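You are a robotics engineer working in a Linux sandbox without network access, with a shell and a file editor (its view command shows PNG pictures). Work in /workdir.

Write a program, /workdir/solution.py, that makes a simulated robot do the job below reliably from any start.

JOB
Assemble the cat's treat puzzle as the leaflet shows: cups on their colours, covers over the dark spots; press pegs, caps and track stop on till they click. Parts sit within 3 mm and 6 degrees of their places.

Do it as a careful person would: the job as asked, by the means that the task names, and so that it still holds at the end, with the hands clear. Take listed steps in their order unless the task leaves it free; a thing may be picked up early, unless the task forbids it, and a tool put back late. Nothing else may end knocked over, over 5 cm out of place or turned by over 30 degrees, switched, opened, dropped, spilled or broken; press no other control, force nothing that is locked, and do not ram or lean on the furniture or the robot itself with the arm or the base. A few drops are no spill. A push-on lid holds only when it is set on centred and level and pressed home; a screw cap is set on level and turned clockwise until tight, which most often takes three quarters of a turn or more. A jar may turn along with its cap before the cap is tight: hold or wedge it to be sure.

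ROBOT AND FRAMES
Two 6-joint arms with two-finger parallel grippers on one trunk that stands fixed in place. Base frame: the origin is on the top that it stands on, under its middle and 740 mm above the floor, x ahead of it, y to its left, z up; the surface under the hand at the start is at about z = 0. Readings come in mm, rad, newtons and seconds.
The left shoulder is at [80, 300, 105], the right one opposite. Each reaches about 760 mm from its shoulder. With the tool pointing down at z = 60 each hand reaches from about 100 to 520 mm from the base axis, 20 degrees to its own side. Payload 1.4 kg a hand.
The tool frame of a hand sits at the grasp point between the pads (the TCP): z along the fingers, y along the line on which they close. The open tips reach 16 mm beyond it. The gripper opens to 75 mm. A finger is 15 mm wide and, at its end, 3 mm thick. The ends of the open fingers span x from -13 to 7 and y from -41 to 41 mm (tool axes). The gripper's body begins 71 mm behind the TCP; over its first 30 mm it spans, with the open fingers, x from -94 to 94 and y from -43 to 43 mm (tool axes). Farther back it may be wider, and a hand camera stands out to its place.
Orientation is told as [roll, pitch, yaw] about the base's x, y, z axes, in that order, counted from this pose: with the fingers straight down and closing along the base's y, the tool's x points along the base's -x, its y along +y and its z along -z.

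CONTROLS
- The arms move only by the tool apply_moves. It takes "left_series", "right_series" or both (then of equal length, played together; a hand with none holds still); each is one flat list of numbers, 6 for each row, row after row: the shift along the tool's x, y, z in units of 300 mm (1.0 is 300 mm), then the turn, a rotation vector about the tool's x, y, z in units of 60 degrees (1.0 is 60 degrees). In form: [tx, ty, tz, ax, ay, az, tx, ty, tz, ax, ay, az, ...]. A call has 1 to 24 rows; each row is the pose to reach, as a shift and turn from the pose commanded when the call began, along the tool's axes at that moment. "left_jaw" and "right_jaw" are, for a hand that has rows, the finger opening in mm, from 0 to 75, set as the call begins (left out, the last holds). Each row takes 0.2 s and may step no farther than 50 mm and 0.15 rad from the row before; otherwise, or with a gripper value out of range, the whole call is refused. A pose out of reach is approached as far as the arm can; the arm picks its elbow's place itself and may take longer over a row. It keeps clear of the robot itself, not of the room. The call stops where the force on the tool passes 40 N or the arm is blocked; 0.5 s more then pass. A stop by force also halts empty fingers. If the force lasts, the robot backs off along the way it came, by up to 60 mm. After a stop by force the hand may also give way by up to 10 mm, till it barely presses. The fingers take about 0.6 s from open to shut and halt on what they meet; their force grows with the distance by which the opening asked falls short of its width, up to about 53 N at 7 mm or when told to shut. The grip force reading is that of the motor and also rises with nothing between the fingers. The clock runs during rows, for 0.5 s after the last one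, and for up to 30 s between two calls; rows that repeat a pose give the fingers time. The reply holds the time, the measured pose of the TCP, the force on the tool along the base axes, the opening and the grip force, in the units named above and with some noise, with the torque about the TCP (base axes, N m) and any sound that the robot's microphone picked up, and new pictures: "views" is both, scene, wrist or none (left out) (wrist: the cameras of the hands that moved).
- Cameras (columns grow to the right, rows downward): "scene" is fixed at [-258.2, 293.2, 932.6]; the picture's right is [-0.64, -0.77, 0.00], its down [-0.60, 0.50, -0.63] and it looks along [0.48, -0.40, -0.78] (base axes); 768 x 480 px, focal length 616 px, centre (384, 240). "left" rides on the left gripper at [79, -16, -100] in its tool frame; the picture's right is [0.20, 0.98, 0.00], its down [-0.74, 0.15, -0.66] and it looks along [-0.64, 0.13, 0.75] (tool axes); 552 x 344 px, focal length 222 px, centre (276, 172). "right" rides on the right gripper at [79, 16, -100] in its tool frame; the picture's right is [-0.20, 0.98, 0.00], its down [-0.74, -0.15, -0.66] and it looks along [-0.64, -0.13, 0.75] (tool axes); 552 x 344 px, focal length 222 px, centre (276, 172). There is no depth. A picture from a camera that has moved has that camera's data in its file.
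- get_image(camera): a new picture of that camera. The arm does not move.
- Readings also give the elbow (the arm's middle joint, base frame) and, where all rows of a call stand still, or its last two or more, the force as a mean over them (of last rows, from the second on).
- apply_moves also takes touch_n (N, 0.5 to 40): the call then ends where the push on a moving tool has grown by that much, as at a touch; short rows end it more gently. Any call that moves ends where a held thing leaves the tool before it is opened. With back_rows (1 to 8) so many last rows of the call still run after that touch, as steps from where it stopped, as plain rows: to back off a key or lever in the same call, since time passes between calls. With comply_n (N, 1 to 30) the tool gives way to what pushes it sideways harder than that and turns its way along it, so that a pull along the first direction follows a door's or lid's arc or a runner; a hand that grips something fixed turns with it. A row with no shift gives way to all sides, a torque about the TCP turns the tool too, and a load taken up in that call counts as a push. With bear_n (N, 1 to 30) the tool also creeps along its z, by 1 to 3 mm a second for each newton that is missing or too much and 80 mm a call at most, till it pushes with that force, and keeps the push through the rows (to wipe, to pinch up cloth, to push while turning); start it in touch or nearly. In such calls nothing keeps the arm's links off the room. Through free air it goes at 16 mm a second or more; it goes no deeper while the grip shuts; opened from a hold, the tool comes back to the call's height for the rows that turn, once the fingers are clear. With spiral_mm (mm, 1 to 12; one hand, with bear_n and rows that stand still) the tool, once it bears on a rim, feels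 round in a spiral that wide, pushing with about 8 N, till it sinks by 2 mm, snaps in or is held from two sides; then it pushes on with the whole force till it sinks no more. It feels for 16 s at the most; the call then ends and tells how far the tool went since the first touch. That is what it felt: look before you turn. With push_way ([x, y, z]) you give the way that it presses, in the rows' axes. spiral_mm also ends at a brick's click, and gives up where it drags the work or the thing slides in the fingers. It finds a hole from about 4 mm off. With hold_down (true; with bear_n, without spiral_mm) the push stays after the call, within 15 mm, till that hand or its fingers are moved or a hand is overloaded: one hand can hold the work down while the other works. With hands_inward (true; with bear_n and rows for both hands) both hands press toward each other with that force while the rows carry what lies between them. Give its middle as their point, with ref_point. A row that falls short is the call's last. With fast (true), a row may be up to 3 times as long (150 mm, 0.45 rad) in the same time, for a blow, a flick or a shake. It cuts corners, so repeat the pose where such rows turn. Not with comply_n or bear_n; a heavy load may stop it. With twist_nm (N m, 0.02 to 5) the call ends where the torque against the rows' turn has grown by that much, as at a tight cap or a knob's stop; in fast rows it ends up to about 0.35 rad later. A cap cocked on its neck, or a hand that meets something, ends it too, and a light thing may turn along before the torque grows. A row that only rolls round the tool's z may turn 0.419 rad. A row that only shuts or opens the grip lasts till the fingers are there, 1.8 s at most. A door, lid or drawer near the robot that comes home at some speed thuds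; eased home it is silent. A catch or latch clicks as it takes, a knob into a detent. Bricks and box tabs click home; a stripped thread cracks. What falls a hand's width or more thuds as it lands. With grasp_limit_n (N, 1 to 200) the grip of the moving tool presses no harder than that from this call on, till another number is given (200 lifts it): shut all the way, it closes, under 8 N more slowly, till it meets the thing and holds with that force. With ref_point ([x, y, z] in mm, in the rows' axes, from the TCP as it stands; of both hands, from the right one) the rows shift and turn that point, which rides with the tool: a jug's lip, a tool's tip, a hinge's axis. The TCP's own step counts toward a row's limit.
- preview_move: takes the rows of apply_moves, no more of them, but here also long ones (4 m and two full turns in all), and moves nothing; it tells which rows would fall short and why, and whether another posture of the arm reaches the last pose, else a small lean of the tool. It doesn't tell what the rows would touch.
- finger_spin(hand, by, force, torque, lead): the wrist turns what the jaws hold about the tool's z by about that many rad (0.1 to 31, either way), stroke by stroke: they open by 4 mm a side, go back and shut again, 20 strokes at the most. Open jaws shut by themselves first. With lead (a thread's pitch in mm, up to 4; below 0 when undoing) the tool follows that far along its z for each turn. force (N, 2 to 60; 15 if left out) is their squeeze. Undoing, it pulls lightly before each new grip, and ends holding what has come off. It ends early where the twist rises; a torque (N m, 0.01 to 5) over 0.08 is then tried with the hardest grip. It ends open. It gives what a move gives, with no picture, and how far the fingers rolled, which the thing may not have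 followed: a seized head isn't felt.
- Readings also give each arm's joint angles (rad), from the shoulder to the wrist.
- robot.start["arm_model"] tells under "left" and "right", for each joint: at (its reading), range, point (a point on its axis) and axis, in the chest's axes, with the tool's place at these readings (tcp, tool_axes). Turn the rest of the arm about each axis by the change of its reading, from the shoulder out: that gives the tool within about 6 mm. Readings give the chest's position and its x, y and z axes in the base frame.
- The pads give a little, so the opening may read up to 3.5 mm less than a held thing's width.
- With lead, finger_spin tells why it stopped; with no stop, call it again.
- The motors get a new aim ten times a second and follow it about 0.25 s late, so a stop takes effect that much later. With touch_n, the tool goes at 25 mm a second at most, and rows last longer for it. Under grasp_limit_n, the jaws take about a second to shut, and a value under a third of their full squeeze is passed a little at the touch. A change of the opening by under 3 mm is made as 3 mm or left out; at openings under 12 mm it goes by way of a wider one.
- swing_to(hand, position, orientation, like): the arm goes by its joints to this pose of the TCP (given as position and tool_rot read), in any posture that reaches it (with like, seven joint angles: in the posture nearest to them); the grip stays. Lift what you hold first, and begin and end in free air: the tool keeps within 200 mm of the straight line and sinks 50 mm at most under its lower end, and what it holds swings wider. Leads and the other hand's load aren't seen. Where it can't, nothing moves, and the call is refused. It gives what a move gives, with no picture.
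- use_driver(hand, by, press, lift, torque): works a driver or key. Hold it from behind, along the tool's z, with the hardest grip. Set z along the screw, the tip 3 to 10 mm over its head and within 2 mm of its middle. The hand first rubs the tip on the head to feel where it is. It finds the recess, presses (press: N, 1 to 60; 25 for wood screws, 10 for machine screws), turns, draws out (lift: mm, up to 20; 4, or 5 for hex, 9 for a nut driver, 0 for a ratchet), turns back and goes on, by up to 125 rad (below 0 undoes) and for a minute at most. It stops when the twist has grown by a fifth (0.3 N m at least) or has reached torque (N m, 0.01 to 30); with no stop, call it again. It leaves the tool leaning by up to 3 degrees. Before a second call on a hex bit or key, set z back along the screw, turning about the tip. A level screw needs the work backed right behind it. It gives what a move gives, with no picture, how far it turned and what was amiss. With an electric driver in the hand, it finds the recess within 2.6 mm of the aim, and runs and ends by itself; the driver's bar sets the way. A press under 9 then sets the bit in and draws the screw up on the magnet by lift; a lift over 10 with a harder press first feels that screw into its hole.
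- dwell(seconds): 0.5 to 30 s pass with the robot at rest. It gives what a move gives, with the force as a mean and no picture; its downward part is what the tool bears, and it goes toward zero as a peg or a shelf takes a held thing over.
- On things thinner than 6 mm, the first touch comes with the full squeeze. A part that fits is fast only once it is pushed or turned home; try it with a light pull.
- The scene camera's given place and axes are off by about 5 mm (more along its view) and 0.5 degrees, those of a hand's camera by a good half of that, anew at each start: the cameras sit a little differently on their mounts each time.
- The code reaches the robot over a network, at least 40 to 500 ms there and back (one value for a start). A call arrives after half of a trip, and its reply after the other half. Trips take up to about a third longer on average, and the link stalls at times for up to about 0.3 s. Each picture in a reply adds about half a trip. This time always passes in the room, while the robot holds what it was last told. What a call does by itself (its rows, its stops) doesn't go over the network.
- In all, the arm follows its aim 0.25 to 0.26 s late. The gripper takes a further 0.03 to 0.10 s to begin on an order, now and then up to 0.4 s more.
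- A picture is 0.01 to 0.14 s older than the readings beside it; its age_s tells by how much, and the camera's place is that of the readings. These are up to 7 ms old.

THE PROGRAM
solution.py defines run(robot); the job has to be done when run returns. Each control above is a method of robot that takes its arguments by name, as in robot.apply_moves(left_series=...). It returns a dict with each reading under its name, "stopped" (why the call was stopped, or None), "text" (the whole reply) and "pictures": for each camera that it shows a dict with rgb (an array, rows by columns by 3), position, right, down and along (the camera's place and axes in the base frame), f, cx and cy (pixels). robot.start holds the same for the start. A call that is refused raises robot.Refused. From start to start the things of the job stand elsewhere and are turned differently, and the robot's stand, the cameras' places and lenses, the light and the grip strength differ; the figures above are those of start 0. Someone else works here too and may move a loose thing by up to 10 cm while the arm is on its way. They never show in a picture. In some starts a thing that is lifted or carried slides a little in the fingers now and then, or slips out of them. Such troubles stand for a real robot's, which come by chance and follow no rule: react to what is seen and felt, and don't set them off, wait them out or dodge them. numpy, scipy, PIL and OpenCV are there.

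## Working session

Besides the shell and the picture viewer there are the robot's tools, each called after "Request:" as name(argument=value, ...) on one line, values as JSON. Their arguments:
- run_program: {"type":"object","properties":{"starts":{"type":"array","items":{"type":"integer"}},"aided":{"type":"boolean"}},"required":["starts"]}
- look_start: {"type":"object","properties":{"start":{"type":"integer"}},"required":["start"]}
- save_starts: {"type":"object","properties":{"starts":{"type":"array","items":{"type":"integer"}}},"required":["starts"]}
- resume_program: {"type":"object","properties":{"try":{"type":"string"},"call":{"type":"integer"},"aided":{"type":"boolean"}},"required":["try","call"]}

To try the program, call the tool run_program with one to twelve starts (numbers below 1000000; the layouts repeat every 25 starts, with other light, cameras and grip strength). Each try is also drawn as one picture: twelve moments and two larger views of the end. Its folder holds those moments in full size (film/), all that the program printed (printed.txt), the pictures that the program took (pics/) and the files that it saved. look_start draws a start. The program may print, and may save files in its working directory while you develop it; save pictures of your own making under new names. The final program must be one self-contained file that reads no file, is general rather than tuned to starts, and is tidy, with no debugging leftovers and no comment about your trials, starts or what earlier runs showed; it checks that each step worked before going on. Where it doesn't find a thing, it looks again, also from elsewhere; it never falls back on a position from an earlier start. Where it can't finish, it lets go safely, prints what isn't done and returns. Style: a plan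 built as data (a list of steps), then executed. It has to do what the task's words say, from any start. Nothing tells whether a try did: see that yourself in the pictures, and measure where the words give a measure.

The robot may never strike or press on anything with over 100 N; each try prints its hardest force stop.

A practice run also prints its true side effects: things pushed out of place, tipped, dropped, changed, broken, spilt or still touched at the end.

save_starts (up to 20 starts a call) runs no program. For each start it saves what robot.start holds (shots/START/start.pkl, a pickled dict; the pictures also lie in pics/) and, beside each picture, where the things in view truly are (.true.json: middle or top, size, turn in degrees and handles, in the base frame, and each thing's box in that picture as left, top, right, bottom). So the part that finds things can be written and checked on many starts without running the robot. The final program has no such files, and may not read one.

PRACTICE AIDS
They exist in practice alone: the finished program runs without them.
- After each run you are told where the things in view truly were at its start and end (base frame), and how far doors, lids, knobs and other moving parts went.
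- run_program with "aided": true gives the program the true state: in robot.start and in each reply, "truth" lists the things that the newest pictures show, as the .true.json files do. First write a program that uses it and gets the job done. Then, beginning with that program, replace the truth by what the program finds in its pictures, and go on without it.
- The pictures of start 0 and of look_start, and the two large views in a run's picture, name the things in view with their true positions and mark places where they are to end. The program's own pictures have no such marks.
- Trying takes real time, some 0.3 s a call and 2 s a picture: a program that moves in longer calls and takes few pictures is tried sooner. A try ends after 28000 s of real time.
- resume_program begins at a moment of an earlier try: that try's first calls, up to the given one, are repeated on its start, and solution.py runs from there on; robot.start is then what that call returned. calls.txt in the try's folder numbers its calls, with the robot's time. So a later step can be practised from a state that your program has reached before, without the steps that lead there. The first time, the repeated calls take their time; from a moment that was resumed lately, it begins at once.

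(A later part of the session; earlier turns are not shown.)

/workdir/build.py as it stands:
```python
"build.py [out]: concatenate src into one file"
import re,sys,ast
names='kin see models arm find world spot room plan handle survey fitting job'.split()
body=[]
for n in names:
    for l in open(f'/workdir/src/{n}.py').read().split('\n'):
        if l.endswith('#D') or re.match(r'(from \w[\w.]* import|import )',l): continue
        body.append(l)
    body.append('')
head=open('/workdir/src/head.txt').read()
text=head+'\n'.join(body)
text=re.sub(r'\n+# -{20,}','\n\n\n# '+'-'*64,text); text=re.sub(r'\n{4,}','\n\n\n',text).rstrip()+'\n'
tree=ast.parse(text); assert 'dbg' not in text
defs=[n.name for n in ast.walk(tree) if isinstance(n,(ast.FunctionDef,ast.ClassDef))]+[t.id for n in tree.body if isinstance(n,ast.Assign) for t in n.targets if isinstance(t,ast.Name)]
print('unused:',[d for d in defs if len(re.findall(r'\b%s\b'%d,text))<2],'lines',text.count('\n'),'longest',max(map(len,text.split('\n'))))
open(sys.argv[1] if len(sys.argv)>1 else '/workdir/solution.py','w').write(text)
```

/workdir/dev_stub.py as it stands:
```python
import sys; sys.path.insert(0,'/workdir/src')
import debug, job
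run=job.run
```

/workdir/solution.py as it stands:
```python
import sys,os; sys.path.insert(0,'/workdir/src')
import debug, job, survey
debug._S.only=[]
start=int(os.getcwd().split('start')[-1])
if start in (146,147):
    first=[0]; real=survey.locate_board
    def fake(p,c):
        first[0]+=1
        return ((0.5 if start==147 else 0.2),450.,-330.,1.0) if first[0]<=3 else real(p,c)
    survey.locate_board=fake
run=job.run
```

```bash
cd /workdir; cat src/job.py src/survey.py
```

```text
from fitting import *

# ---------------------------------------------------------------- the job
PLAN = (  # in the leaflet's order: name, colour, place on the board, the way to mount it and its measures
    [(f"slider {n + 1}", "teal", (u, TRACK, 0), Fitter.slide_in, dict(entry=29)) for n, u in enumerate((-127.6, -83, -38.4))]
    + [("track stop", "black", (*STOP_HOLE, -14), Fitter.snap_on, dict(mouth=14, seat=3.5))]
    + [(f"cover {n + 1}", "purple", (*post, 0), Fitter.drop_in, dict(mouth=7.7, lead=8.8)) for n, post in enumerate(POSTS)]
    + [(f"cap {n + 1}", "white", (*post, 9), Fitter.snap_on, dict(mouth=7.5, seat=2.5)) for n, post in enumerate(POSTS)]
    + [(f"peg {n + 1}", "orange", (*pin, 0), Fitter.snap_on, dict(mouth=7.8, seat=3.3)) for n, pin in enumerate(PINS)]
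    + [(f"{colour} cup", colour, (*well, -14), Fitter.drop_in, dict(mouth=14)) for colour, well in WELLS.items()])
ATTEMPTS = 20


def goals_of(part):
    """The first place on the board for a part of this colour."""
    return [pose(step[2]) for step in PLAN if step[1] == part.colour][:1]


class Job:
    def __init__(self, robot):
        self.world = World(robot)
        self.hands = Hands(self.world)
        self.survey, self.fitter = Survey(self.hands), Fitter(self.hands)
        self.random = np.random.default_rng(0)
        self.refuted, self.chosen, self.retake = [], None, False
        self.troubles = (Trouble, robot.Refused, ValueError)

    def best(self, options, part):
        """The cheapest option; the more often the part has failed, the more the choice varies."""
        if not options:
            raise Trouble("there is no way to move the part")
        return min(options, key=lambda o: o[0] + 2 * min(part.failures, 4) * self.random.random())

    def find(self, colour, lost=None):
        """Search for a part of this colour, in place of one that has got lost."""
        found = self.survey.search(colour, lost.middle() if lost else self.world.gauge.board()[:3, 3], self.refuted)
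        self.world.parts = [p for p in self.world.parts if p is not lost] + [found] * bool(found)
        if found is None:
            self.refuted.clear()
            raise Trouble("no such part was found")
        found.fallen, found.failures = True, max(lost.failures - 1, 0) if lost else 2
        return found

    def choose(self, colour):
        """A loose part of this colour. Whatever has got lost is searched for first."""
        if self.hands.part and self.hands.part.colour != colour:
            self.put_away()
        if self.hands.part:
            return self.hands.part
        found = [self.find(part.colour, part) for part in self.world.loose() if part.lost]
        parts = [p for p in found if p.colour == colour] or self.world.loose(colour) or [self.find(colour)]
        return min(parts, key=lambda p: (p.failures // 2, rest_of(p.t) != UP, np.linalg.norm(p.middle() - self.hands.arm.tool[:3, 3])))

    def fit_any_way(self, part, picture, fit):
        """Fit a part anew where a fit has it: by its bare edges, in every way of lying and, on the board, propped up and in more views."""
        world = self.world

        def worth(other):
            return other.share * (other.agree > 20) * (picture.coloured(part.edges, other.t, part.colour) > 0.25)

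        ways = list(ways_to_lie(world, picture, part, picture.project(carry(fit.t, part.centre)), True))
        plain = world.sight_lying(picture, part.edges, fit.pose, 8)
        others = sorted([plain] + [world.sight_lying(picture, part.edges, t, 8, 12) for t, _ in ways], key=worth, reverse=True)
        if not any(level for _, level in ways):
            return others[0] if worth(others[0]) > max(0.7, plain.share + 0.1) else plain if plain.share > fit.share + 0.1 else fit
        part.views = part.views[-2:] + [picture]
        propped = [other for start in [plain] + others[:6] for other in world.sight_propped(picture, part, part.edges, start.pose)]
        groups = ((0, [plain]), (0.04, others[:16]), (0.08, sorted(propped, key=worth)[-12:]))
        options = [(world.bear_out(part, other, part.views), price) for price, fits in groups for other in fits]
        dbg("any way", len(part.views), "%.2f %.2f" % (options[0][0].share, max(o[0].share for o in options)))  #D
        return max(options, key=lambda o: o[0].share - o[1])[0]

    def recognise(self, part, picture):
        """Fit a loose part in a close view, and tell the ends of a round one apart; False if it is not seen."""
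        self.world.mask_before(part, part.middle(), picture)
        middle, turns = part.middle() * (1, 1, 0), {"slider": (0, 90), "cover": (0, 180), "peg": (0, 180)}.get(part.kind, (0,))
        guesses = [pose(middle, rot(2, deg(turn))) @ pose(-middle) @ part.t for turn in turns]
        fits = [self.world.sight_lying(picture, part.shapes + part.marks, t, 8, reach) for t in guesses for reach in (22, 6)]
        fit = max(fits, key=lambda f: f.agree)
        if fit.agree > 8 and (fit.share < 0.75 or part.failures or part.fallen):
            fit = self.fit_any_way(part, picture, fit)
            fits.append(fit)  #D
        dbg_part(self, picture, part, fits, fit)  #D
        mounted = [carry(self.world.gauge.board(), p.middle()) for p in self.world.parts if p.mounted]
        taken = any(np.linalg.norm(carry(fit.pose, part.centre) - middle) < 15 for middle in mounted)
        seen = fit.share > (0.62 if part.middle()[2] > 24 else 0.5) and picture.coloured(part.edges, fit.t, part.colour) > 0.25
        if taken or not seen or fit.agree < 20 or part.misses > 1:
            part.views.clear()
            return False
        part.t = turned_to(fit.pose, part.t[:3, 1]) if part.round else fit.pose
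        upset = part.kind in ("cap", "cup") and (part.fallen or rest_of(part.t) != UP)
        if (part.kind == "stop" or upset) and wrong_way_round(picture, part, fit.t):
            part.t = part.t @ pose((0, 0, part.length), rot(1, np.pi))
        return True

    def refute(self, part):
        """Count a part as lost, and its place as doubtful."""
        self.refuted.append(part.middle())
        part.lost = True
        return Trouble("the part is not to be had where it was thought to be")

    def look_closer(self, part):
        """See from above, and from another side than before, how a part lies; gives the picture."""
        room, axes = Room(self.world), np.concatenate([tool_axes(YAWS, deg(lean)) for lean in (0, 25, -25, -45)])
        tools = pose(part.middle() + 40 * UPWARD - axes @ PAD, axes)
        costs = np.array([room.posture_costs(Hull(hand, 45), tools) + 8 * (1 + axes[:, 2, 2]) for hand in HANDS])
        cameras = (tools @ self.world.gauge.mount(HANDS[0]))[:, :3, 3]
        for _ in range((1 + part.fallen) * int(np.isfinite(costs).any())):
            costs += 9 * ramp(np.linalg.norm((cameras - self.hands.arm.stance().camera()[:3, 3])[:, :2], axis=1), 130, 30)
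            _, hand, tool = self.best([(costs[n, k], HANDS[n], tools[k]) for n, k in np.argwhere(np.isfinite(costs))], part)
            picture = self.hands.look_from(hand, tool, room, 45, 10)
            if self.recognise(part, picture):
                return picture
        raise self.refute(part)

    def take(self, part, picks):
        """Look at the part from close by and, if it lies as was thought, pick it up in the best of these ways."""
        hands, room = self.hands, Room(self.world)
        cost, hand, tool, width, opening = self.best([(o[0] + 1.5 * (o[1] != hands.arm.hand), *o[1:]) for o in picks], part)
        hold = inv(part.t) @ tool
        dbg("take", hand, "cost %.1f" % cost, "lean %.0f roll %.0f open %.0f" % (*np.degrees(np.arcsin(tool[2, :2])), opening), part.middle(), rest_of(part.t))  #D
        picture = hands.look_from(hand, tool, room, opening)
        if not self.recognise(part, picture):
            picture = self.look_closer(part)
            hands.look_from(hand, tool, Room(self.world), opening)
        shift, turn = np.linalg.norm(untwist(inv(tool) @ part.t @ hold).reshape(2, 3), axis=1)
        clear = Room(self.world, [part]).posture_costs(Hull(hand, opening), (part.t @ hold)[None])[0] < np.inf
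        if (shift < 14 and turn < 0.25) if clear else (shift < 1.5 and turn < 0.03):
            if shift > 4 or turn > 0.1:
                hands.slide(above(part.t @ hold, RISE * 0.8))
            part.balks += 1
            hands.pick_up(part, hold, width, picture)
            part.balks = 0

    def put_away(self, far_from=()):
        """Set the part in hand down on a free spot."""
        hands = self.hands
        transfer = Transfer(self.world, hands.part, goals_of(hands.part), far_from=far_from)
        hands.set_down(self.best([o for o in transfer.puts(hands.arm.hand, hands.held) if not o[1]], hands.part)[2], transfer.room)

    def rake(self, part, transfer):
        """Push a part to where it is easier to take, if that can be done. It is then searched for."""
        hands, rakes, before = self.hands, list(transfer.rakes()), part.middle()
        part.balks = 0
        if rakes:
            cost, hand, first, last = self.best(rakes, part)
            dbg("rake", hand, cost, first[:3, 3], last[:3, 3])  #D
            if not self.recognise(part, hands.look_from(hand, first, Room(self.world), 1)):
                raise self.refute(part)
            first, last = shifted(first, part.middle() - before), shifted(last, part.middle() - before)
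            hands.slide(first, 8)
            hands.arm.settle(first, PAD, within=1.5, tries=2)
            part.lost = True
            hands.slide(last, 5, free=False)
            hands.slide(above(hands.arm.tool, RISE / 2))
            raise Trouble("the part had to be pushed to a better place")

    def make_room(self, part, transfer):
        """Unless a closer look shows a way to take this part, carry off a loose one that keeps the hand from it, or else rake it."""
        def apart(other):
            return np.linalg.norm(other.middle() - part.middle())

        if part.fallen:
            self.look_closer(part)
            if Transfer(self.world, part, transfer.goals).picks():
                return
        near = sorted((p for p in self.world.loose() if p is not part and apart(p) < 260), key=apart)
        for group in [[p] for p in near] + [near]:
            if Transfer(self.world, part, transfer.goals, without=group).picks():
                for other in group:
                    picks = Transfer(self.world, other, goals_of(other)).picks()
                    if picks:
                        self.take(other, picks)
                        return self.hands.part and self.put_away([part.middle()])
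        self.rake(part, transfer)
        raise self.refute(part)

    def fetch(self, part, goals):
        """Get a part into a hold from which it can be mounted, standing it up or handing it over by way of the table."""
        hands, transfer = self.hands, None
        for _ in range(16):
            if transfer is None or rest_of(part.t) not in transfer.rests:
                transfer = Transfer(self.world, part, goals)
            if hands.part:
                _, final, t = self.best([o for o in transfer.puts(hands.arm.hand, hands.held) if not (o[1] and self.retake)], part)
                if final:
                    return t, transfer.room
                hands.set_down(t, transfer.room)
            elif part.balks > 1:
                self.rake(part, transfer)
            elif picks := transfer.picks():
                self.retake = False
                self.take(part, picks)
            else:
                self.make_room(part, transfer)
                transfer = None
        raise Trouble("no good hold was found")

    def mount(self, colour, place, way, measures):
        part = self.chosen = self.choose(colour)
        goals = course_of(pose((measures["entry"], *place[1:])), pose(place)) if "entry" in measures else [pose(place)]
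        turn, room = self.fetch(part, goals)
        part.goal = goals[-1] @ turn
        way(self.fitter, part.goal, room, **measures)
        self.refuted.clear()
        return part

    def straighten(self, part, just_seen):
        """See that a slider or a cover is at its goal; if it is not, take it by its knob and bring it there."""
        hands, fitter = self.hands, self.fitter
        holds = np.concatenate([hold_of(part, YAWS, deg(lean)) for lean in (-15, 0, 15)])

        def off():
            u, v, _ = carry(part.t, part.grip) - carry(part.goal, part.grip)
            return np.hypot(u, v * (0.4 if part.kind == "slider" else 1)) > 1.8

        if just_seen and not off():
            return
        room = Room(self.world, [part])
        costs = [board_costs(room, hand, part, course_of(part.t, part.goal)[:, None] @ holds) + 3 * (hand != hands.arm.hand) for hand in HANDS]
        _, hand, hold = self.best([(costs[n][k], HANDS[n], holds[k]) for n, k in np.argwhere(np.isfinite(costs))], part)
        hands.look_from(hand, self.world.gauge.board() @ part.t @ hold, Room(self.world), part.width + 12)
        if not fitter.inspect(part, fitter.look()):
            raise Trouble("the part is not seen at its place")
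        if off():
            hands.grasp(part, self.world.gauge.board() @ part.t, hold, part.width)
            fitter.bias = np.zeros(3)
            (fitter.slide_along if part.kind == "slider" else fitter.swing)(part.goal)
        if off():
            raise Trouble("the part is still off its place")

    def recover(self, trouble):
        """Get the hand clear after a trouble, and look for the board if that was missing."""
        hands = self.hands
        with suppress(*self.troubles):
            if hands.part and hands.part.mounted:
                hands.release(9)
            elif not hands.part:
                hands.arm.stay(2, jaw=max(hands.arm.opening, 25), grasp_limit_n=200)
            hands.slide(shifted(hands.arm.tool, UPWARD * np.clip(100 - hands.arm.tool[2, 3], 5, 45)), look=True)
            if isinstance(trouble, BoardLost):
                self.survey.find_board_again()

    def prepare(self):
        """Find the board and all the parts; False if that keeps failing."""
        colours = [step[1] for step in PLAN]
        for sure in (SURE, 0.6, 1, 1):
            try:
                self.survey.take_stock({colour: colours.count(colour) for colour in (*WELLS, "teal", "purple", "orange", "black", "white")}, sure)
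                return True
            except self.troubles as trouble:
                print(f"looking round: {trouble}")
                dbg("TROUBLE", trouble)  #D
                self.recover(trouble)
        return False

    def do(self, name, colour, place, way, measures):
        """Mount the part of a step unless it is on the board, and see that it sits right; False if that keeps failing."""
        dbg_step(self, name)  #D
        for _ in range(ATTEMPTS):
            there = [p for p in self.world.parts if p.mounted and np.allclose(p.goal[:3, 3], place) and p.colour == colour]
            self.chosen = there[0] if there else None
            try:
                part = self.chosen or self.mount(colour, place, way, measures)
                if not part.round:
                    self.straighten(part, just_seen=not there)
                return True
            except self.troubles as trouble:
                print(f"{name}: {trouble}")
                dbg_trace(trouble)  #D
                dbg("TROUBLE", trouble)  #D
                self.retake = self.retake or not isinstance(trouble, Shifted)
                if self.chosen:
                    self.chosen.failures += 1
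                self.recover(trouble)
        return False

    def finish(self):
        """Set down what is still in hand, and get the hands clear."""
        hands = self.hands
        for attempt in range(7):
            try:
                if hands.part and attempt < 4:
                    self.put_away()
                elif hands.part:
                    hands.slide(shifted(hands.arm.tool, -hands.arm.tool[2, 3] * UPWARD), touch_n=10)
                    hands.release()
                return hands.travel(PARKED, Room(self.world), look=False)
            except self.troubles as trouble:
                self.recover(trouble)


def run(robot):
    robot = dbg_wrap(robot)  #D
    job, left = Job(robot), list(PLAN)
    job, left = dbg_resume(job, PLAN)  #D
    if job.prepare():
        while left and job.do(*left[0]):
            left.pop(0)
        left = left or [step for step in PLAN if not job.do(*step)]
    job.finish()
    print("not done: " + ", ".join(step[0] for step in left) if left else "the puzzle is assembled")
    dbg_end(job)  #D
from handle import *

# ---------------------------------------------------------------- looking round
LANDMARKS = np.array([(*place, 0) for place in [*WELLS.values(), *POSTS, STOP_HOLE, PINS[0], (-170, TRACK), (-83, TRACK), (145, -70)]])
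SURE = 0.38  # a match of the board's colours above this is no chance likeness


class Survey:
    """Views of the table from the hands' cameras, and how often each patch of it has been seen."""

    def __init__(self, hands):
        self.hands, self.world, self.gauge = hands, hands.world, hands.gauge
        self.views = []
        self.random = np.random.default_rng(0)

    def lay_out(self):
        """The patches of the table where a loose part may lie."""
        cells = block(np.arange(0, 700, 30.0), self.gauge.x[-2] + np.arange(-630, 631, 30.0), (10,))
        self.cells = cells[Room(self.world).height(cells, 0) < 45]
        self.seen = np.zeros(len(self.cells))

    def in_sight(self, hand, cameras, points):
        """From 0 to 1 for each camera pose and point: how well the point shows there."""
        lens = Picture(self.world.robot.start["pictures"][hand])
        mask = self.world.gripper_mask(lens, hand, 75)
        seen_at = carry(inv(cameras), points)
        pixels, far = lens.project(seen_at), np.linalg.norm(seen_at, axis=-1)
        steep = (cameras[:, None, 2, 3] - points[:, 2]) / far
        return lens.inside(pixels, 14) * (lens.at(mask, pixels) == 0) * (seen_at[..., 2] > 0) * ramp(far, 560, 380) * ramp(steep, 0.35, 0.65)

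    def stands(self, hand, room):
        """Postures from which a hand's camera looks down on the table."""
        q = self.random.uniform((-2.0, -0.7, 0.7, -0.4, -0.7, -1.95), (2.0, 1.2, 2.6, 1.43, 0.7, 1.95), (16000, 6))
        tools, mount = self.gauge.tool(hand, q), self.gauge.mount(hand)
        q = q[(tools[:, 2, 3] > 95) & (tools[:, 2, 3] < 280) & (tools[:, 2, :3] @ mount[:3, 2] < -0.55) & (tools[:, 2, 2] < -0.6)]
        below, nearby, gap = room.clearance(Hull(hand, 75), q)
        q = q[(below > 15) & (nearby > 5) & (gap > 35)]
        return q, self.gauge.tool(hand, q) @ mount

    def view(self, q, room, reach=0):
        hands = self.hands
        hands.travel(q, room, jaw=75)
        picture = hands.look()
        fit = self.world.sight_board(picture, reach)
        self.views.append(picture)
        self.seen += self.in_sight(hands.arm.hand, picture.stance.camera()[None], self.cells)[0]
        return picture, fit

    def calibrate(self, hand, room):
        """Look at the board from postures that differ as much as they can."""
        self.hands.use(hand, room)
        q, cameras = self.stands(hand, room)
        shows = self.in_sight(hand, cameras, carry(self.gauge.board(), LANDMARKS)).mean(1)
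        covers = self.in_sight(hand, cameras, self.cells)
        novelty, good = np.full(len(q), 1.0), 0
        for _ in range(12):
            worth = ramp(shows / shows.max(), 0.15, 0.75) * novelty * (1 + covers @ 0.3 ** self.seen / 150) if good > 1 else shows * np.minimum(novelty, 0.6)
            k = worth.argmax()
            novelty = np.minimum(novelty if good else 9, np.linalg.norm((q - q[k]) * (1, 1.5, 1, 1, 1, 0.5), axis=1))
            picture, fit = self.view(q[k], room, np.inf if good < 1 else 0 if fit.trusted else 15)
            dbg(hand, "cal", fit.agree, fit.seen)  #D
            good += fit.trusted
            if good <= 2:
                self.world.sight_fingers(self.hands.arm, picture)
            if good == 6:
                return
        raise Trouble("the board was not seen well enough")

    def sweep(self, hand, room, wanted, least):
        """Take the view that shows most of the wanted patches, if it shows enough of them."""
        q, cameras = self.stands(hand, room)
        worth = self.in_sight(hand, cameras, self.cells) @ wanted
        if worth.max() < least:
            return None
        self.hands.use(hand, room)
        return self.view(q[worth.argmax()], room)[0]

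    def find_board(self, sure):
        """A first fix from the pictures at the start; while no match is that sure, the hands look round for the board."""
        self.gauge.set_board(300, 0, 0)
        self.world.leaflet = [pose((505, side, 0)) for side in (-400, 0, 400)]
        self.lay_out()
        room, wanted = Room(self.world, floor=55), (np.abs(self.cells - (300, 0, 0))[:, :2] < (190, 470)).all(1)
        best = max(locate_board(picture, picture.place) for picture in map(Picture, self.world.robot.start["pictures"].values()))
        for hand in np.repeat(HANDS, 3):
            if best[0] < sure and (picture := self.sweep(str(hand), room, wanted * 0.3 ** self.seen, 5)):
                best, sure = max(best, locate_board(picture, picture.stance.camera())), max(sure, 0.5)
        dbg("board found", "%.2f" % best[0], best[1:], len(self.views))  #D
        self.gauge.set_board(*best[1:])
        self.world.leaflet = [pose((505, self.gauge.x[-2] + side, 0)) for side in (-130, 130)]
        self.lay_out()

    def find_board_again(self):
        """Get the arm out of the way, and see in the scene camera whether the board has been moved."""
        self.hands.travel(PARKED, Room(self.world, floor=70), look=False)
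        scene = Picture(self.world.robot.get_image(camera="scene")["pictures"]["scene"])
        score, *place = match_board(scene, scene.place, self.gauge.x[-1] + deg(np.arange(-45, 46, 3)))
        dbg("board again", score, place)  #D
        if score > SURE and np.linalg.norm((place - self.gauge.x[-3:]) * (1, 1, 180)) > 25:
            self.gauge.set_board(*place)

    def find_leaflet(self, room):
        sheet = carry(pose((545, self.gauge.x[-2], 0), rot(1, deg(28))), block((0,), (-180, -60, 60, 180), (30, 110, 190)))

        def shows(picture):
            seen_at = carry(inv(picture.stance.camera()), sheet)
            pixels = picture.project(seen_at)
            return (picture.inside(pixels) & (picture.at(picture.hidden, pixels) == 0) & (seen_at[:, 2] > 50)).sum()

        q, cameras = self.stands(self.hands.arm.hand, room)
        seen_at = carry(inv(cameras), sheet)
        self.view(q[(self.views[-1].inside(self.views[-1].project(seen_at), 10) & (seen_at[..., 1] < 0)).sum(1).argmax()], room)
        self.hands.travel(PARKED, room, look=False)
        scene = Picture(self.world.robot.get_image(camera="scene")["pictures"]["scene"])
        views = [(p, p.stance.camera()) for p in sorted(self.views, key=shows)[-3:]] + [(scene, scene.place)]
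        leaflet, match = match_leaflet(views, self.gauge.x[-2])
        dbg("leaflet", leaflet[:2, 3], match)  #D
        if match > 0.35:
            self.world.leaflet = [leaflet]

    def take_stock(self, counts, sure):
        """Calibrate both arms on the board, look over the whole table and list the parts, `counts` of each colour."""
        self.views.clear()
        self.find_board(sure)
        room = Room(self.world, floor=55)
        hands = sorted(HANDS, key=lambda hand: -abs(ARM_BASE[hand][1] - self.gauge.x[-2]))
        for hand in hands:
            self.calibrate(hand, room)
            for _ in range(5):
                if self.sweep(hand, room, ramp(self.seen, 1.4, 0.3), 14) is None:
                    break
        self.find_leaflet(room)
        sightings = [part for picture in self.views for part in spot(self.world, picture, counts)]
        for colour, count in counts.items():
            self.world.parts += [p for p in tally(sightings, colour, self.world.parts)[:count] if p.worth > 0.3 or p.kind == "cup"]
        dbg_stock(self)  #D
        self.views.clear()

    def search(self, colour, near, refuted):
        """Look for a part that is not where it should be: round that place first, then everywhere."""
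        world, room, bare = self.world, Room(self.world, floor=55), Room(self.world)
        self.lay_out()
        pictures, sightings = [self.hands.look()], []
        others = [p for p in world.loose() if not p.lost]

        def trust(part):
            middle = part.middle()
            doubts = sum(np.linalg.norm(middle - place) < 14 for place in refuted) + 2 * (bare.height(middle, 0) > middle[2] + 4)
            return min(part.worth, 2) * 0.25 ** doubts * (0.6 + 0.4 * ramp(np.linalg.norm((middle - near)[:2]), 450, 250))

        for radius, enough, sure in ((220, 0.8, 0.7), (220, 1.8, 0.35), (2000, 0.8, 0.55), (2000, 1.8, 0.3)):
            for hand in sorted(HANDS, key=lambda hand: hand != self.hands.arm.hand):
                for _ in range(6):
                    sightings += [p for picture in pictures for p in spot(world, picture, [colour], fallen=True)]
                    found = sorted(tally(sightings, colour, others), key=trust, reverse=True)
                    dbg("search", colour, [(p.middle().round(), round(p.worth, 2), round(trust(p), 2)) for p in found[:3]])  #D
                    if found and trust(found[0]) > sure:
                        return found[0]
                    wanted = (self.seen < enough) * (np.linalg.norm((self.cells - near)[:, :2], axis=1) < radius)
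                    picture = self.sweep(hand, room, wanted, 5)
                    pictures = [picture] if picture else []
                    self.views.clear()
                    if not pictures:
                        break
        return found[0] if found and trust(found[0]) > 0.05 else None
```

```bash
cd /workdir; cat src/fitting.py src/handle.py
```

```text
from survey import *

# ---------------------------------------------------------------- putting a part into its place on the board
FLEX = 0.135  # mm that the arm bends for each newton, unseen by its readings


class Fitter:
    """Ways to mount the part in hand. Each takes the part's goal, a pose in the board's frame."""

    def __init__(self, hands):
        self.hands, self.world, self.gauge = hands, hands.world, hands.gauge
        self.bias = np.zeros(3)

    def on_board(self):
        """The pose of the part in hand in the board's frame."""
        return shifted(inv(self.gauge.board()) @ self.hands.arm.tool @ self.hands.held, self.bias)

    def place(self, goal):
        """Where the part is, from its goal along the board's axes."""
        return (self.on_board() - goal)[:3, 3]

    def tool_for(self, goal, offset):
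        return self.gauge.board() @ shifted(goal, offset - self.bias) @ inv(self.hands.held)

    def learn_height(self, above):
        """Take in a touch that came this much early. A camera errs mostly along its line of sight."""
        sight = (self.on_board() - inv(self.gauge.board()) @ self.hands.arm.stance().camera())[:3, 3]
        self.bias = self.bias - 0.6 * np.clip(above, -4, 4) * unit(sight) / min(unit(sight)[2], -0.6)

    def look(self, search=True):
        """See anew where the board lies and how the part sits in the fingers."""
        hands = self.hands
        picture = hands.look()
        moved = hands.part and hands.sight_held(picture, self.world.in_place(hands.part, self.on_board(), picture), search=search)
        for doubt, reach in ((0.5, 0), (6, 20), (50, np.inf)):
            self.gauge.loosen_board(doubt)
            fit = self.world.sight_board(picture, reach)
            dbg_board(self, picture, fit, reach)  #D
            if fit.trusted and moved:
                raise Shifted("the part has shifted in the fingers")
            if fit.trusted:
                return picture
        raise BoardLost("the board is not in sight")

    def hover(self, goal, offset, room):
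        self.bias, self.hands.arm.clicks = np.zeros(3), 0
        for _ in range(2):
            self.hands.go(self.tool_for(goal, offset), room)
            self.look()
            if np.linalg.norm(self.place(goal) - offset) < 12:
                break

    def sink(self, goal, mouth, seat):
        """Let the part bear lightly on its place and stir it where it sticks; True once it has come down to its seat."""
        arm, point = self.hands.arm, self.hands.held[:3, 3]
        arm.dip(point, self.place(goal)[2] - mouth + 5.5)
        level, deep, stirred = mouth, seat + 1 + 0.15 * (mouth - seat), False
        for _ in range(10):
            self.hands.check_hold()
            height = self.place(goal)[2]
            dbg("  sink", self.place(goal), "stirred" * stirred, dbg_true(self))  #D
            if arm.clicks or height < deep:
                return True
            if height < level - 2.2:
                level, stirred = height, False
                arm.nudge(shifted(arm.tool, -min(height - seat + 4, 8) * UPWARD), point, rows=3, free=False)
            elif not stirred and not arm.halted:
                stirred, firm = True, seat > 0 and height < seat + 6.5
                deep = max(deep, height - 1.6) if firm else deep
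                arm.stir(point, 4.5, 12 * firm)
            else:
                break
        if level == mouth:
            self.learn_height(height - mouth + 0.8)
        return False

    def ways_in(self, goal, mouth, seat):
        """Try the likeliest spots, and yield when the part goes in. It meets the board `mouth` above its goal and sinks to `seat`."""
        hands, arm = self.hands, self.hands.arm
        spots = block(*[np.arange(-5, 5.1, 0.4)] * 2, (0,))
        caught = ramp(np.linalg.norm(spots[:, None] - spots, axis=-1), 2.2, 0.4)
        odds = np.exp(-np.linalg.norm(spots, axis=1) / 0.7)
        for _ in range(8):
            spot = spots[(caught @ odds).argmax()]
            for _ in range(3):
                hands.slide(self.tool_for(goal, spot + (0, 0, mouth + 3.5)), 10, look=True)
                self.look()
                off, tilt = self.place(goal) - spot, np.arccos(min(self.on_board()[2, 2], 1))
                if 1.2 < off[2] - mouth < 7 and np.linalg.norm(off[:2]) < 4 and tilt < deg(2.5):
                    break
            arm.trim(hands.held[:3, 3], carry(self.gauge.board(), goal[:3, 3] - self.bias + spot + (0, 0, mouth - 0.5)))
            dbg("aimed", spot[:2], self.place(goal), "tilt", np.degrees(tilt), "bias", self.bias)  #D
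            if self.sink(goal, mouth, seat):
                if not arm.clicks:
                    self.look(search=False)
                off = self.place(goal)
                dbg("in", off, dbg_true(self))  #D
                if arm.clicks or (np.linalg.norm(off[:2]) < 4 and off[2] < mouth - 1.5 * (seat == 0)):
                    yield
            odds *= 1 - 0.8 * caught[(caught @ odds).argmax()]
            arm.dip(hands.held[:3, 3], min(self.place(goal)[2] - mouth, 0) - 3)
        raise Trouble("the part found no way in")

    def press(self, goal):
        """Push the part down harder and harder, till it clicks or has gone too far; then ease off."""
        arm = self.hands.arm
        give, force = arm.give(self.hands.held[:3, 3]), 0
        for stronger in (12, 19, 25, 30, 35, 39, 43):
            if arm.clicks or arm.halted or self.place(goal)[2] < -4 - 1.3 * FLEX * force or arm.reply[arm.hand + "_ft_force"][2] > 35:
                break
            arm.send(arm.centred() + give * np.linspace(force, stronger, 3)[1:, None], free=False)
            force = stronger
            dbg("press", force, self.place(goal), arm.reply[arm.hand + "_ft_force"], arm.clicks, dbg_true(self))  #D
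        if force:
            arm.send([arm.centred() - give * force / 8] * 2, free=False)
        return arm.clicks > 0

    def leave(self, part, t):
        """Let go of a part that should now have the pose t on the board; True if it is seen there or near by."""
        if self.hands.part:
            self.hands.release(9)
        part.t, part.mounted, part.lost = t, True, False
        return self.inspect(part, self.look())

    def inspect(self, part, picture):
        """Fit a mounted part in a picture; False if it is not seen."""
        board, edges = self.gauge.board(), self.world.in_place(part, part.t, picture)
        rise, tilt = (3, 0.15) if part.marks else (0.4, 0.01)
        fit = self.world.sight_part(picture, edges, board @ part.t, in_own_axes(board @ part.t, (3, 3, rise), (tilt, tilt, 0.08)), 10)
        coloured = picture.coloured(edges, fit.t, part.colour)
        dbg_done(self, picture, part, fit, edges, coloured)  #D
        if fit.share < 0.4 or fit.agree < 15 or coloured < 0.4:
            return False
        part.t = inv(board) @ fit.pose
        return True

    def snap_on(self, goal, room, mouth, seat):
        """Set the part on its pin and press it home."""
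        part = self.hands.part
        self.hover(goal, (0, 0, mouth + 18), room)
        for _ in self.ways_in(goal, mouth, seat):
            if self.press(goal):
                break
        self.leave(part, goal)
        part.t = goal

    def drop_in(self, goal, room, mouth, lead=0):
        """Lower the part into a loose fit; a thinner pin may lead the way, from `lead` above the mouth. If it cocks, take it again."""
        hands, part = self.hands, self.hands.part
        self.hover(goal, (0, 0, mouth + lead + 15), room)
        if lead:
            hands.slide(self.tool_for(goal, (0, 0, mouth + lead + 3)), 10)
        next(self.ways_in(goal, mouth, 0))
        hands.touch_down(self.tool_for(goal, self.place(goal) * (1, 1, 0)), hands.held[:3, 3])
        tool, grip = hands.arm.tool, carry(hands.arm.tool @ hands.held, part.grip)
        if not self.leave(part, goal) or np.linalg.norm((part.t - goal) @ (0, 0, part.length, 1)) > 3.7:
            part.t, part.mounted = self.gauge.board() @ part.t, False
            hands.grasp(part, part.t, inv(part.t) @ shifted(tool, carry(part.t, part.grip) - grip), part.width)
            raise Trouble("the part is not seated")

    def slide_in(self, goal, room, entry):
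        """Set the part on the board at `entry` along the track, and push it from there to its goal."""
        hands, start = self.hands, entry - goal[0, 3]
        self.hover(goal, (start, 0, 22), room)
        hands.slide(self.tool_for(goal, (start, 0, 3)), 10)
        height = hands.touch_down(self.tool_for(goal, (start, 0, 0)), hands.held[:3, 3])
        dbg("slider down", height)  #D
        if height is None:
            raise Trouble("the board was not felt")
        self.learn_height(height + 0.3)
        self.slide_along(goal)

    def shove(self, goal, along, side=0.0, low=0.3):
        """Slide the part in hand over the board to a place, aiming `low` under its top, and see where it has got to."""
        self.hands.slide(self.tool_for(goal, (along, side, -low)), 6, look=True, free=False)
        self.look(search=False)
        dbg("shoved", along, side, self.place(goal), dbg_true(self))  #D
        return self.place(goal)

    def enter(self, goal):
        """Push a slider between the rails, making up for how the hand strays aside and upward; True once it is in."""
        mouth, lead = TRACK_MOUTH - goal[0, 3], 0.0
        for side, low in ((0, 0.8), (0, 1.8), (0, 3), (1.2, 3), (-1.2, 3)):
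            if self.place(goal)[0] > mouth - 3.5 and not self.hands.arm.halted:
                if abs(self.shove(goal, mouth + 4, side + lead)[1] - side - lead) > 0.9:
                    self.hands.arm.nudge(self.tool_for(goal, (mouth + 4, side + lead, -0.3)), self.hands.held[:3, 3], free=False)
                lead -= 0.6 * np.clip(self.shove(goal, mouth - 9, side + lead, low)[1] - side, -2, 2)
        return self.place(goal)[0] <= mouth - 3.5

    def slide_along(self, goal):
        """Push a slider along the track toward its goal in short strokes, as far as it goes freely, and leave it."""
        arm, part, stuck, short, entered = self.hands.arm, self.hands.part, 0, 0, True
        with suppress(Trouble):
            entered = self.enter(goal)
            along = self.place(goal)[0] * entered
            while abs(along) > 0.9 and stuck < 2 and not arm.halted:
                aim = along - np.clip(along, -20, 12 if along + goal[0, 3] > -5 or stuck >= 1 else 25)
                stuck += 0.05 + 0.6 * (abs(along) < 3)
                aim -= np.sign(along) * min(0.6 * short, 3) * (aim == 0)
                heading, along = np.sign(along), self.shove(goal, aim)[0]
                short = max(heading * (along - aim), 0)
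                if short > 7:
                    stuck, short = stuck + 1, 0
                    along = self.shove(goal, along + 2 * heading)[0]
            wedged = stuck >= 2 and along + goal[0, 3] > TRACK_MOUTH - 19 and self.gauge.margin(arm.hand, arm.q) > 0.03
            entered = entered and not wedged
        if not entered:
            part.mounted = False
            self.hands.slide(self.tool_for(goal, (TRACK_MOUTH + 9 - goal[0, 3], 0, 0)), 6, free=False)
            raise Trouble("the slider does not go between the rails")
        self.leave(part, shifted(goal, self.place(goal) * (1, 1, 0)))

    def swing(self, goal):
        """Turn a cover about its post to its goal, and leave it."""
        hands = self.hands
        hands.slide(self.tool_for(goal, (0, 0, 0)), 5, free=False)
        hands.arm.settle(self.tool_for(goal, (0, 0, 0)), PAD, within=1.0, tries=2, free=False)
        self.leave(hands.part, goal)
from plan import *

# ---------------------------------------------------------------- taking, carrying and setting down
class Trouble(Exception):
    """Something did not go as planned; the step is begun anew from what is seen then."""


class Shifted(Trouble):
    """The part has moved in the fingers, and its new pose there is known."""


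class BoardLost(Trouble):
    """The hand's camera does not find the board where it was."""


class Hands:
    """Moves of the two arms, one at a time, and the part that is in hand.

    Its pose in the tool's frame is `taken` as it was picked up, `sits` after its last slip, `held` as the newest picture has it."""

    def __init__(self, world):
        self.world, self.gauge = world, world.gauge
        self.arm, self.detour = world.arms[HANDS[0]], 0
        self.part = self.taken = self.sits = self.held = self.width = None

    def held_bodies(self):
        return [carry(self.held, s.points) for s in self.part.shapes] if self.part else []

    def look(self):
        return self.world.picture(self.arm, self.held_bodies())

    def use(self, hand, room):
        """Go on with this hand, and park the other."""
        other = self.world.arms[HANDS[1 - HANDS.index(hand)]]
        if self.arm is other or np.abs(other.q - PARKED).max() > 0.2:
            self.arm = other
            self.travel(PARKED, room, look=False)
            self.world.arms[hand].synced = False
        self.arm = self.world.arms[hand]

    def travel(self, goal, room, jaw=None, look=True):
        """Go to these joint angles by a clear way."""
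        arm = self.arm
        if not arm.synced:
            arm.sync()
        path = room.route(Hull(arm.hand, jaw or arm.opening, self.held_bodies()), arm.q, goal, self.detour)
        if path is None:
            self.detour = 0
            raise Trouble("no clear way")
        arm.follow(path, rest=int(look), look=look, jaw=jaw)
        self.check_hold()
        self.detour = (self.detour + 1) * arm.halted
        if arm.halted:
            raise Trouble("the arm was stopped on its way")

    def go(self, tool, room, jaw=None):
        goal = self.gauge.joints(self.arm.hand, tool)
        if self.gauge.margin(self.arm.hand, goal) < 0.005:
            raise Trouble("out of reach")
        self.travel(goal, room, jaw)

    def look_from(self, hand, tool, room, jaw, rise=RISE):
        """Bring a hand above a tool pose, higher where it would not be clear, and give its picture."""
        tools = np.array([above(tool, rise + extra) for extra in range(0, 41, 8)])
        q = self.gauge.joints(hand, tools)
        clear = self.gauge.margin(hand, q) > 0.005
        clear[clear] = room.clearance(Hull(hand, jaw), q[clear])[0] > 1
        self.use(hand, room)
        self.go(tools[clear.argmax()], room, jaw)
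        return self.look()

    def slide(self, tool, speed=14, look=False, **options):
        """Go straight to a tool pose, as far as the joints allow."""
        path = self.arm.line(tool)
        path = path[:np.r_[self.gauge.margin(self.arm.hand, path) > 0, False].argmin()]
        if len(path):
            self.arm.follow(path, speed, rest=int(look), look=look, **options)
        self.check_hold()

    def let_go(self):
        if not self.part.mounted:
            self.part.t = self.arm.tool @ self.held
        self.part = None

    def check_hold(self):
        if self.part and self.arm.opening < self.width / 2:
            self.part.lost = not self.part.mounted
            self.let_go()
            raise Trouble("the part slipped out")

    def touch_down(self, tool, point):
        """Come down past a tool pose till something stops the hand; gives the height above that pose, or None."""
        for depth in (4.5, 9, 14):
            self.arm.nudge(shifted(tool, -depth * UPWARD), point, rows=4, free=False)
            height = -self.arm.miss(tool, point)[2]
            if height > 2.3 - depth:
                return height
        return None

    def feel_table(self, tool):
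        """Set the open fingertips on the table at this tool pose, to learn its true height."""
        arm = self.arm
        tips = fingertips(arm.opening)
        level = shifted(tool, -carry(tool, tips)[:, 2].min() * UPWARD)
        self.slide(above(level, 4))
        felt = self.touch_down(level, PAD)
        stance, tip = arm.stance(), pose(tips[carry(arm.tool, tips)[:, 2].argmin()])
        height = (arm.tool @ tip)[2, 3]
        dbg("table at %.1f" % height)  #D
        if felt is None or height > 5:
            raise Trouble("the table is not where it should be")
        self.gauge.learn_place(lambda x: stance.tool(x) @ tip, UPWARD[None], -0.2, 0.4)

    def grasp(self, part, t, hold, width):
        """Come down on a part at the pose t and shut the fingers. `hold` is the tool's pose on it."""
        arm, tool, opening = self.arm, t @ hold, self.arm.jaw
        part.views.clear()
        self.slide(tool, 10)
        if arm.halted or arm.settle(tool, PAD, within=1.5, tries=2) > 3 and arm.settle(tool, PAD, within=3, tries=2) > 4:
            dbg("miss", arm.miss(tool, PAD))  #D
            raise Trouble("the hand did not get down to the part")
        squeeze = min(part.squeeze, 25) if rest_of(t) == SIDE else part.squeeze
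        arm.stay(3 if squeeze > 60 else 7, jaw=0, grasp_limit_n=squeeze)
        for _ in range(3):
            if arm.reply[arm.hand + "_grip_force"] < 0.7 * min(squeeze, 40):
                arm.stay(3)
        held, self.width = inv(arm.tool) @ t, arm.opening
        dbg("grasp", (inv(tool) @ arm.tool)[:3, 3], "opening", arm.opening, arm.reply[arm.hand + "_grip_force"])  #D
        if not width - 6 < arm.opening < width + 3:
            part.misses += arm.opening < width / 2
            arm.stay(3, jaw=opening, grasp_limit_n=200)
            raise Trouble("the fingers did not close on the part")
        endwise = width > part.width
        pinch = carry(held, (*part.grip[:2], part.length / 2 if endwise else carry(inv(held), PAD)[2]))
        kept = (1, 0, 1) if not endwise else (0, 1, 0) if abs(held[1, 2]) > 0.96 else (1, 1, 1)
        squared = Rotation.align_vectors([held[:3, 2] * kept], [held[:3, 2]])[0].as_matrix()
        held = pose(pinch * (1, 0, 1), squared) @ pose(-pinch) @ held
        held = turned_to(held, (0, 1, 0)) if part.round and not endwise else held
        self.part, self.taken, self.sits, self.held, part.misses = part, held, held, held, 0

    def pick_up(self, part, hold, width, picture):
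        """Grasp and lift a part that the picture shows; for a low one, the table's height is felt first."""
        if part.middle()[2] < 14 and part.round:
            self.feel_table(part.t @ hold)
            part.t = self.world.sight_part(picture, part.shapes, part.t, in_own_axes(part.t, (3, 3, 0.1), (0.003, 0.003, 0.05))).pose
        self.grasp(part, part.t, hold, width)
        self.slide(above(part.t @ hold, RISE), look=True)
        self.sight_held(self.look(), slack=1.0)
        self.taken = self.sits = self.held

    def sight_held(self, picture, edges=None, slack=0.5, search=True):
        """Refine the pose of the part in hand, and search for it if it is not there; True if it has moved in the fingers."""
        part, eye = self.part, inv(self.gauge.mount(self.arm.hand))
        edges, about_knob = edges or part.edges, np.r_[np.cross(part.grip, UPWARD), UPWARD]

        def fit_near(held, slide, swing, spin=0.0, start=None):
            spread = in_own_axes(held, (slide, 0.3, slide), (0.008, swing, 0.02), PAD) + spin ** 2 * np.outer(about_knob, about_knob)
            return fit_outline(picture, edges, eye @ held, spread, (3, 2, 2), start, picture.blind)

        sat, before = self.sits, self.held
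        near = fit_near(sat, slack, 0.01)
        if search and sat is not self.taken and (first := fit_near(self.taken, slack, 0.01)).share > near.share - 0.05:
            near, self.sits = first, self.taken
        turns = [(swing, 0) for swing in (0, -8, 8, -17, 17, -28, 28, -40, 40, -55, 55)]
        turns += [(0, spin) for spin in (-7, 7, -18, 18, -30, 30, -42, 42, -55, 55) if not part.round]
        fit = near
        for swing, spin in deg(turns * search):
            margin = 0.2 if (swing or spin) and fit is near else 0.1
            if fit.share + margin < 1:
                held = pose(PAD, rot(1, swing)) @ pose(-PAD) @ self.sits @ pose(part.grip, rot(2, spin)) @ pose(-part.grip)
                start = slide_onto_edges(picture, edges, eye @ held, 12, picture.blind)
                other = fit_near(held, 4, 0.08 if swing else 0.01, 0.1 * bool(spin), start)
                if other.share > max(0.72, fit.share + margin) and other.agree > max(18 if swing or spin else 11, fit.agree + 2):
                    fit = other
        dbg_held(self, picture, edges, near, fit)  #D
        self.held = inv(eye) @ fit.t
        if fit is not near:
            self.sits = self.held
        return self.sits is not sat and np.linalg.norm(carry(self.held, part.points) - carry(before, part.points), axis=1).max() > 3

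    def release(self, clear=13):
        """Let go of the part where it is, and rise."""
        arm = self.arm
        self.let_go()
        arm.stay(2, jaw=self.width + clear + 2, grasp_limit_n=200)
        for _ in range(3):
            if arm.opening < arm.jaw - 2:
                arm.stay(2)
        self.slide(above(arm.tool, RISE), look=True)

    def set_down(self, t, room):
        """Put the part in hand on the table at the pose t."""
        part = self.part
        self.go(above(t @ inv(self.held), RISE * 0.7), room)
        if self.sight_held(self.look()):
            raise Shifted("the part has shifted in the fingers")
        tool = t @ inv(self.held)
        self.slide(shifted(tool, 3 * UPWARD), 10)
        height = self.touch_down(tool, PAD)
        dbg("down at", height)  #D
        if height is not None and height > 9:
            self.world.blocked.append(carry(t, part.grip))
            raise Trouble("the place is not free")
        self.release()
        rest = rest_of(part.t) * part.round
        tilt = rest * 90 + 4 * (rest == SIDE and part.kind == "peg")
        part.t = part.resting(carry(part.t, part.grip), np.arctan2(*part.t[1::-1, 2 if rest == SIDE else 0]) + np.pi * (rest == OVER), deg(tilt))
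```

```bash
cd /workdir; cp dev_stub.py solution.py; python build.py /tmp/x.py
```

```text
unused: ['run'] lines 2465 longest 173
```

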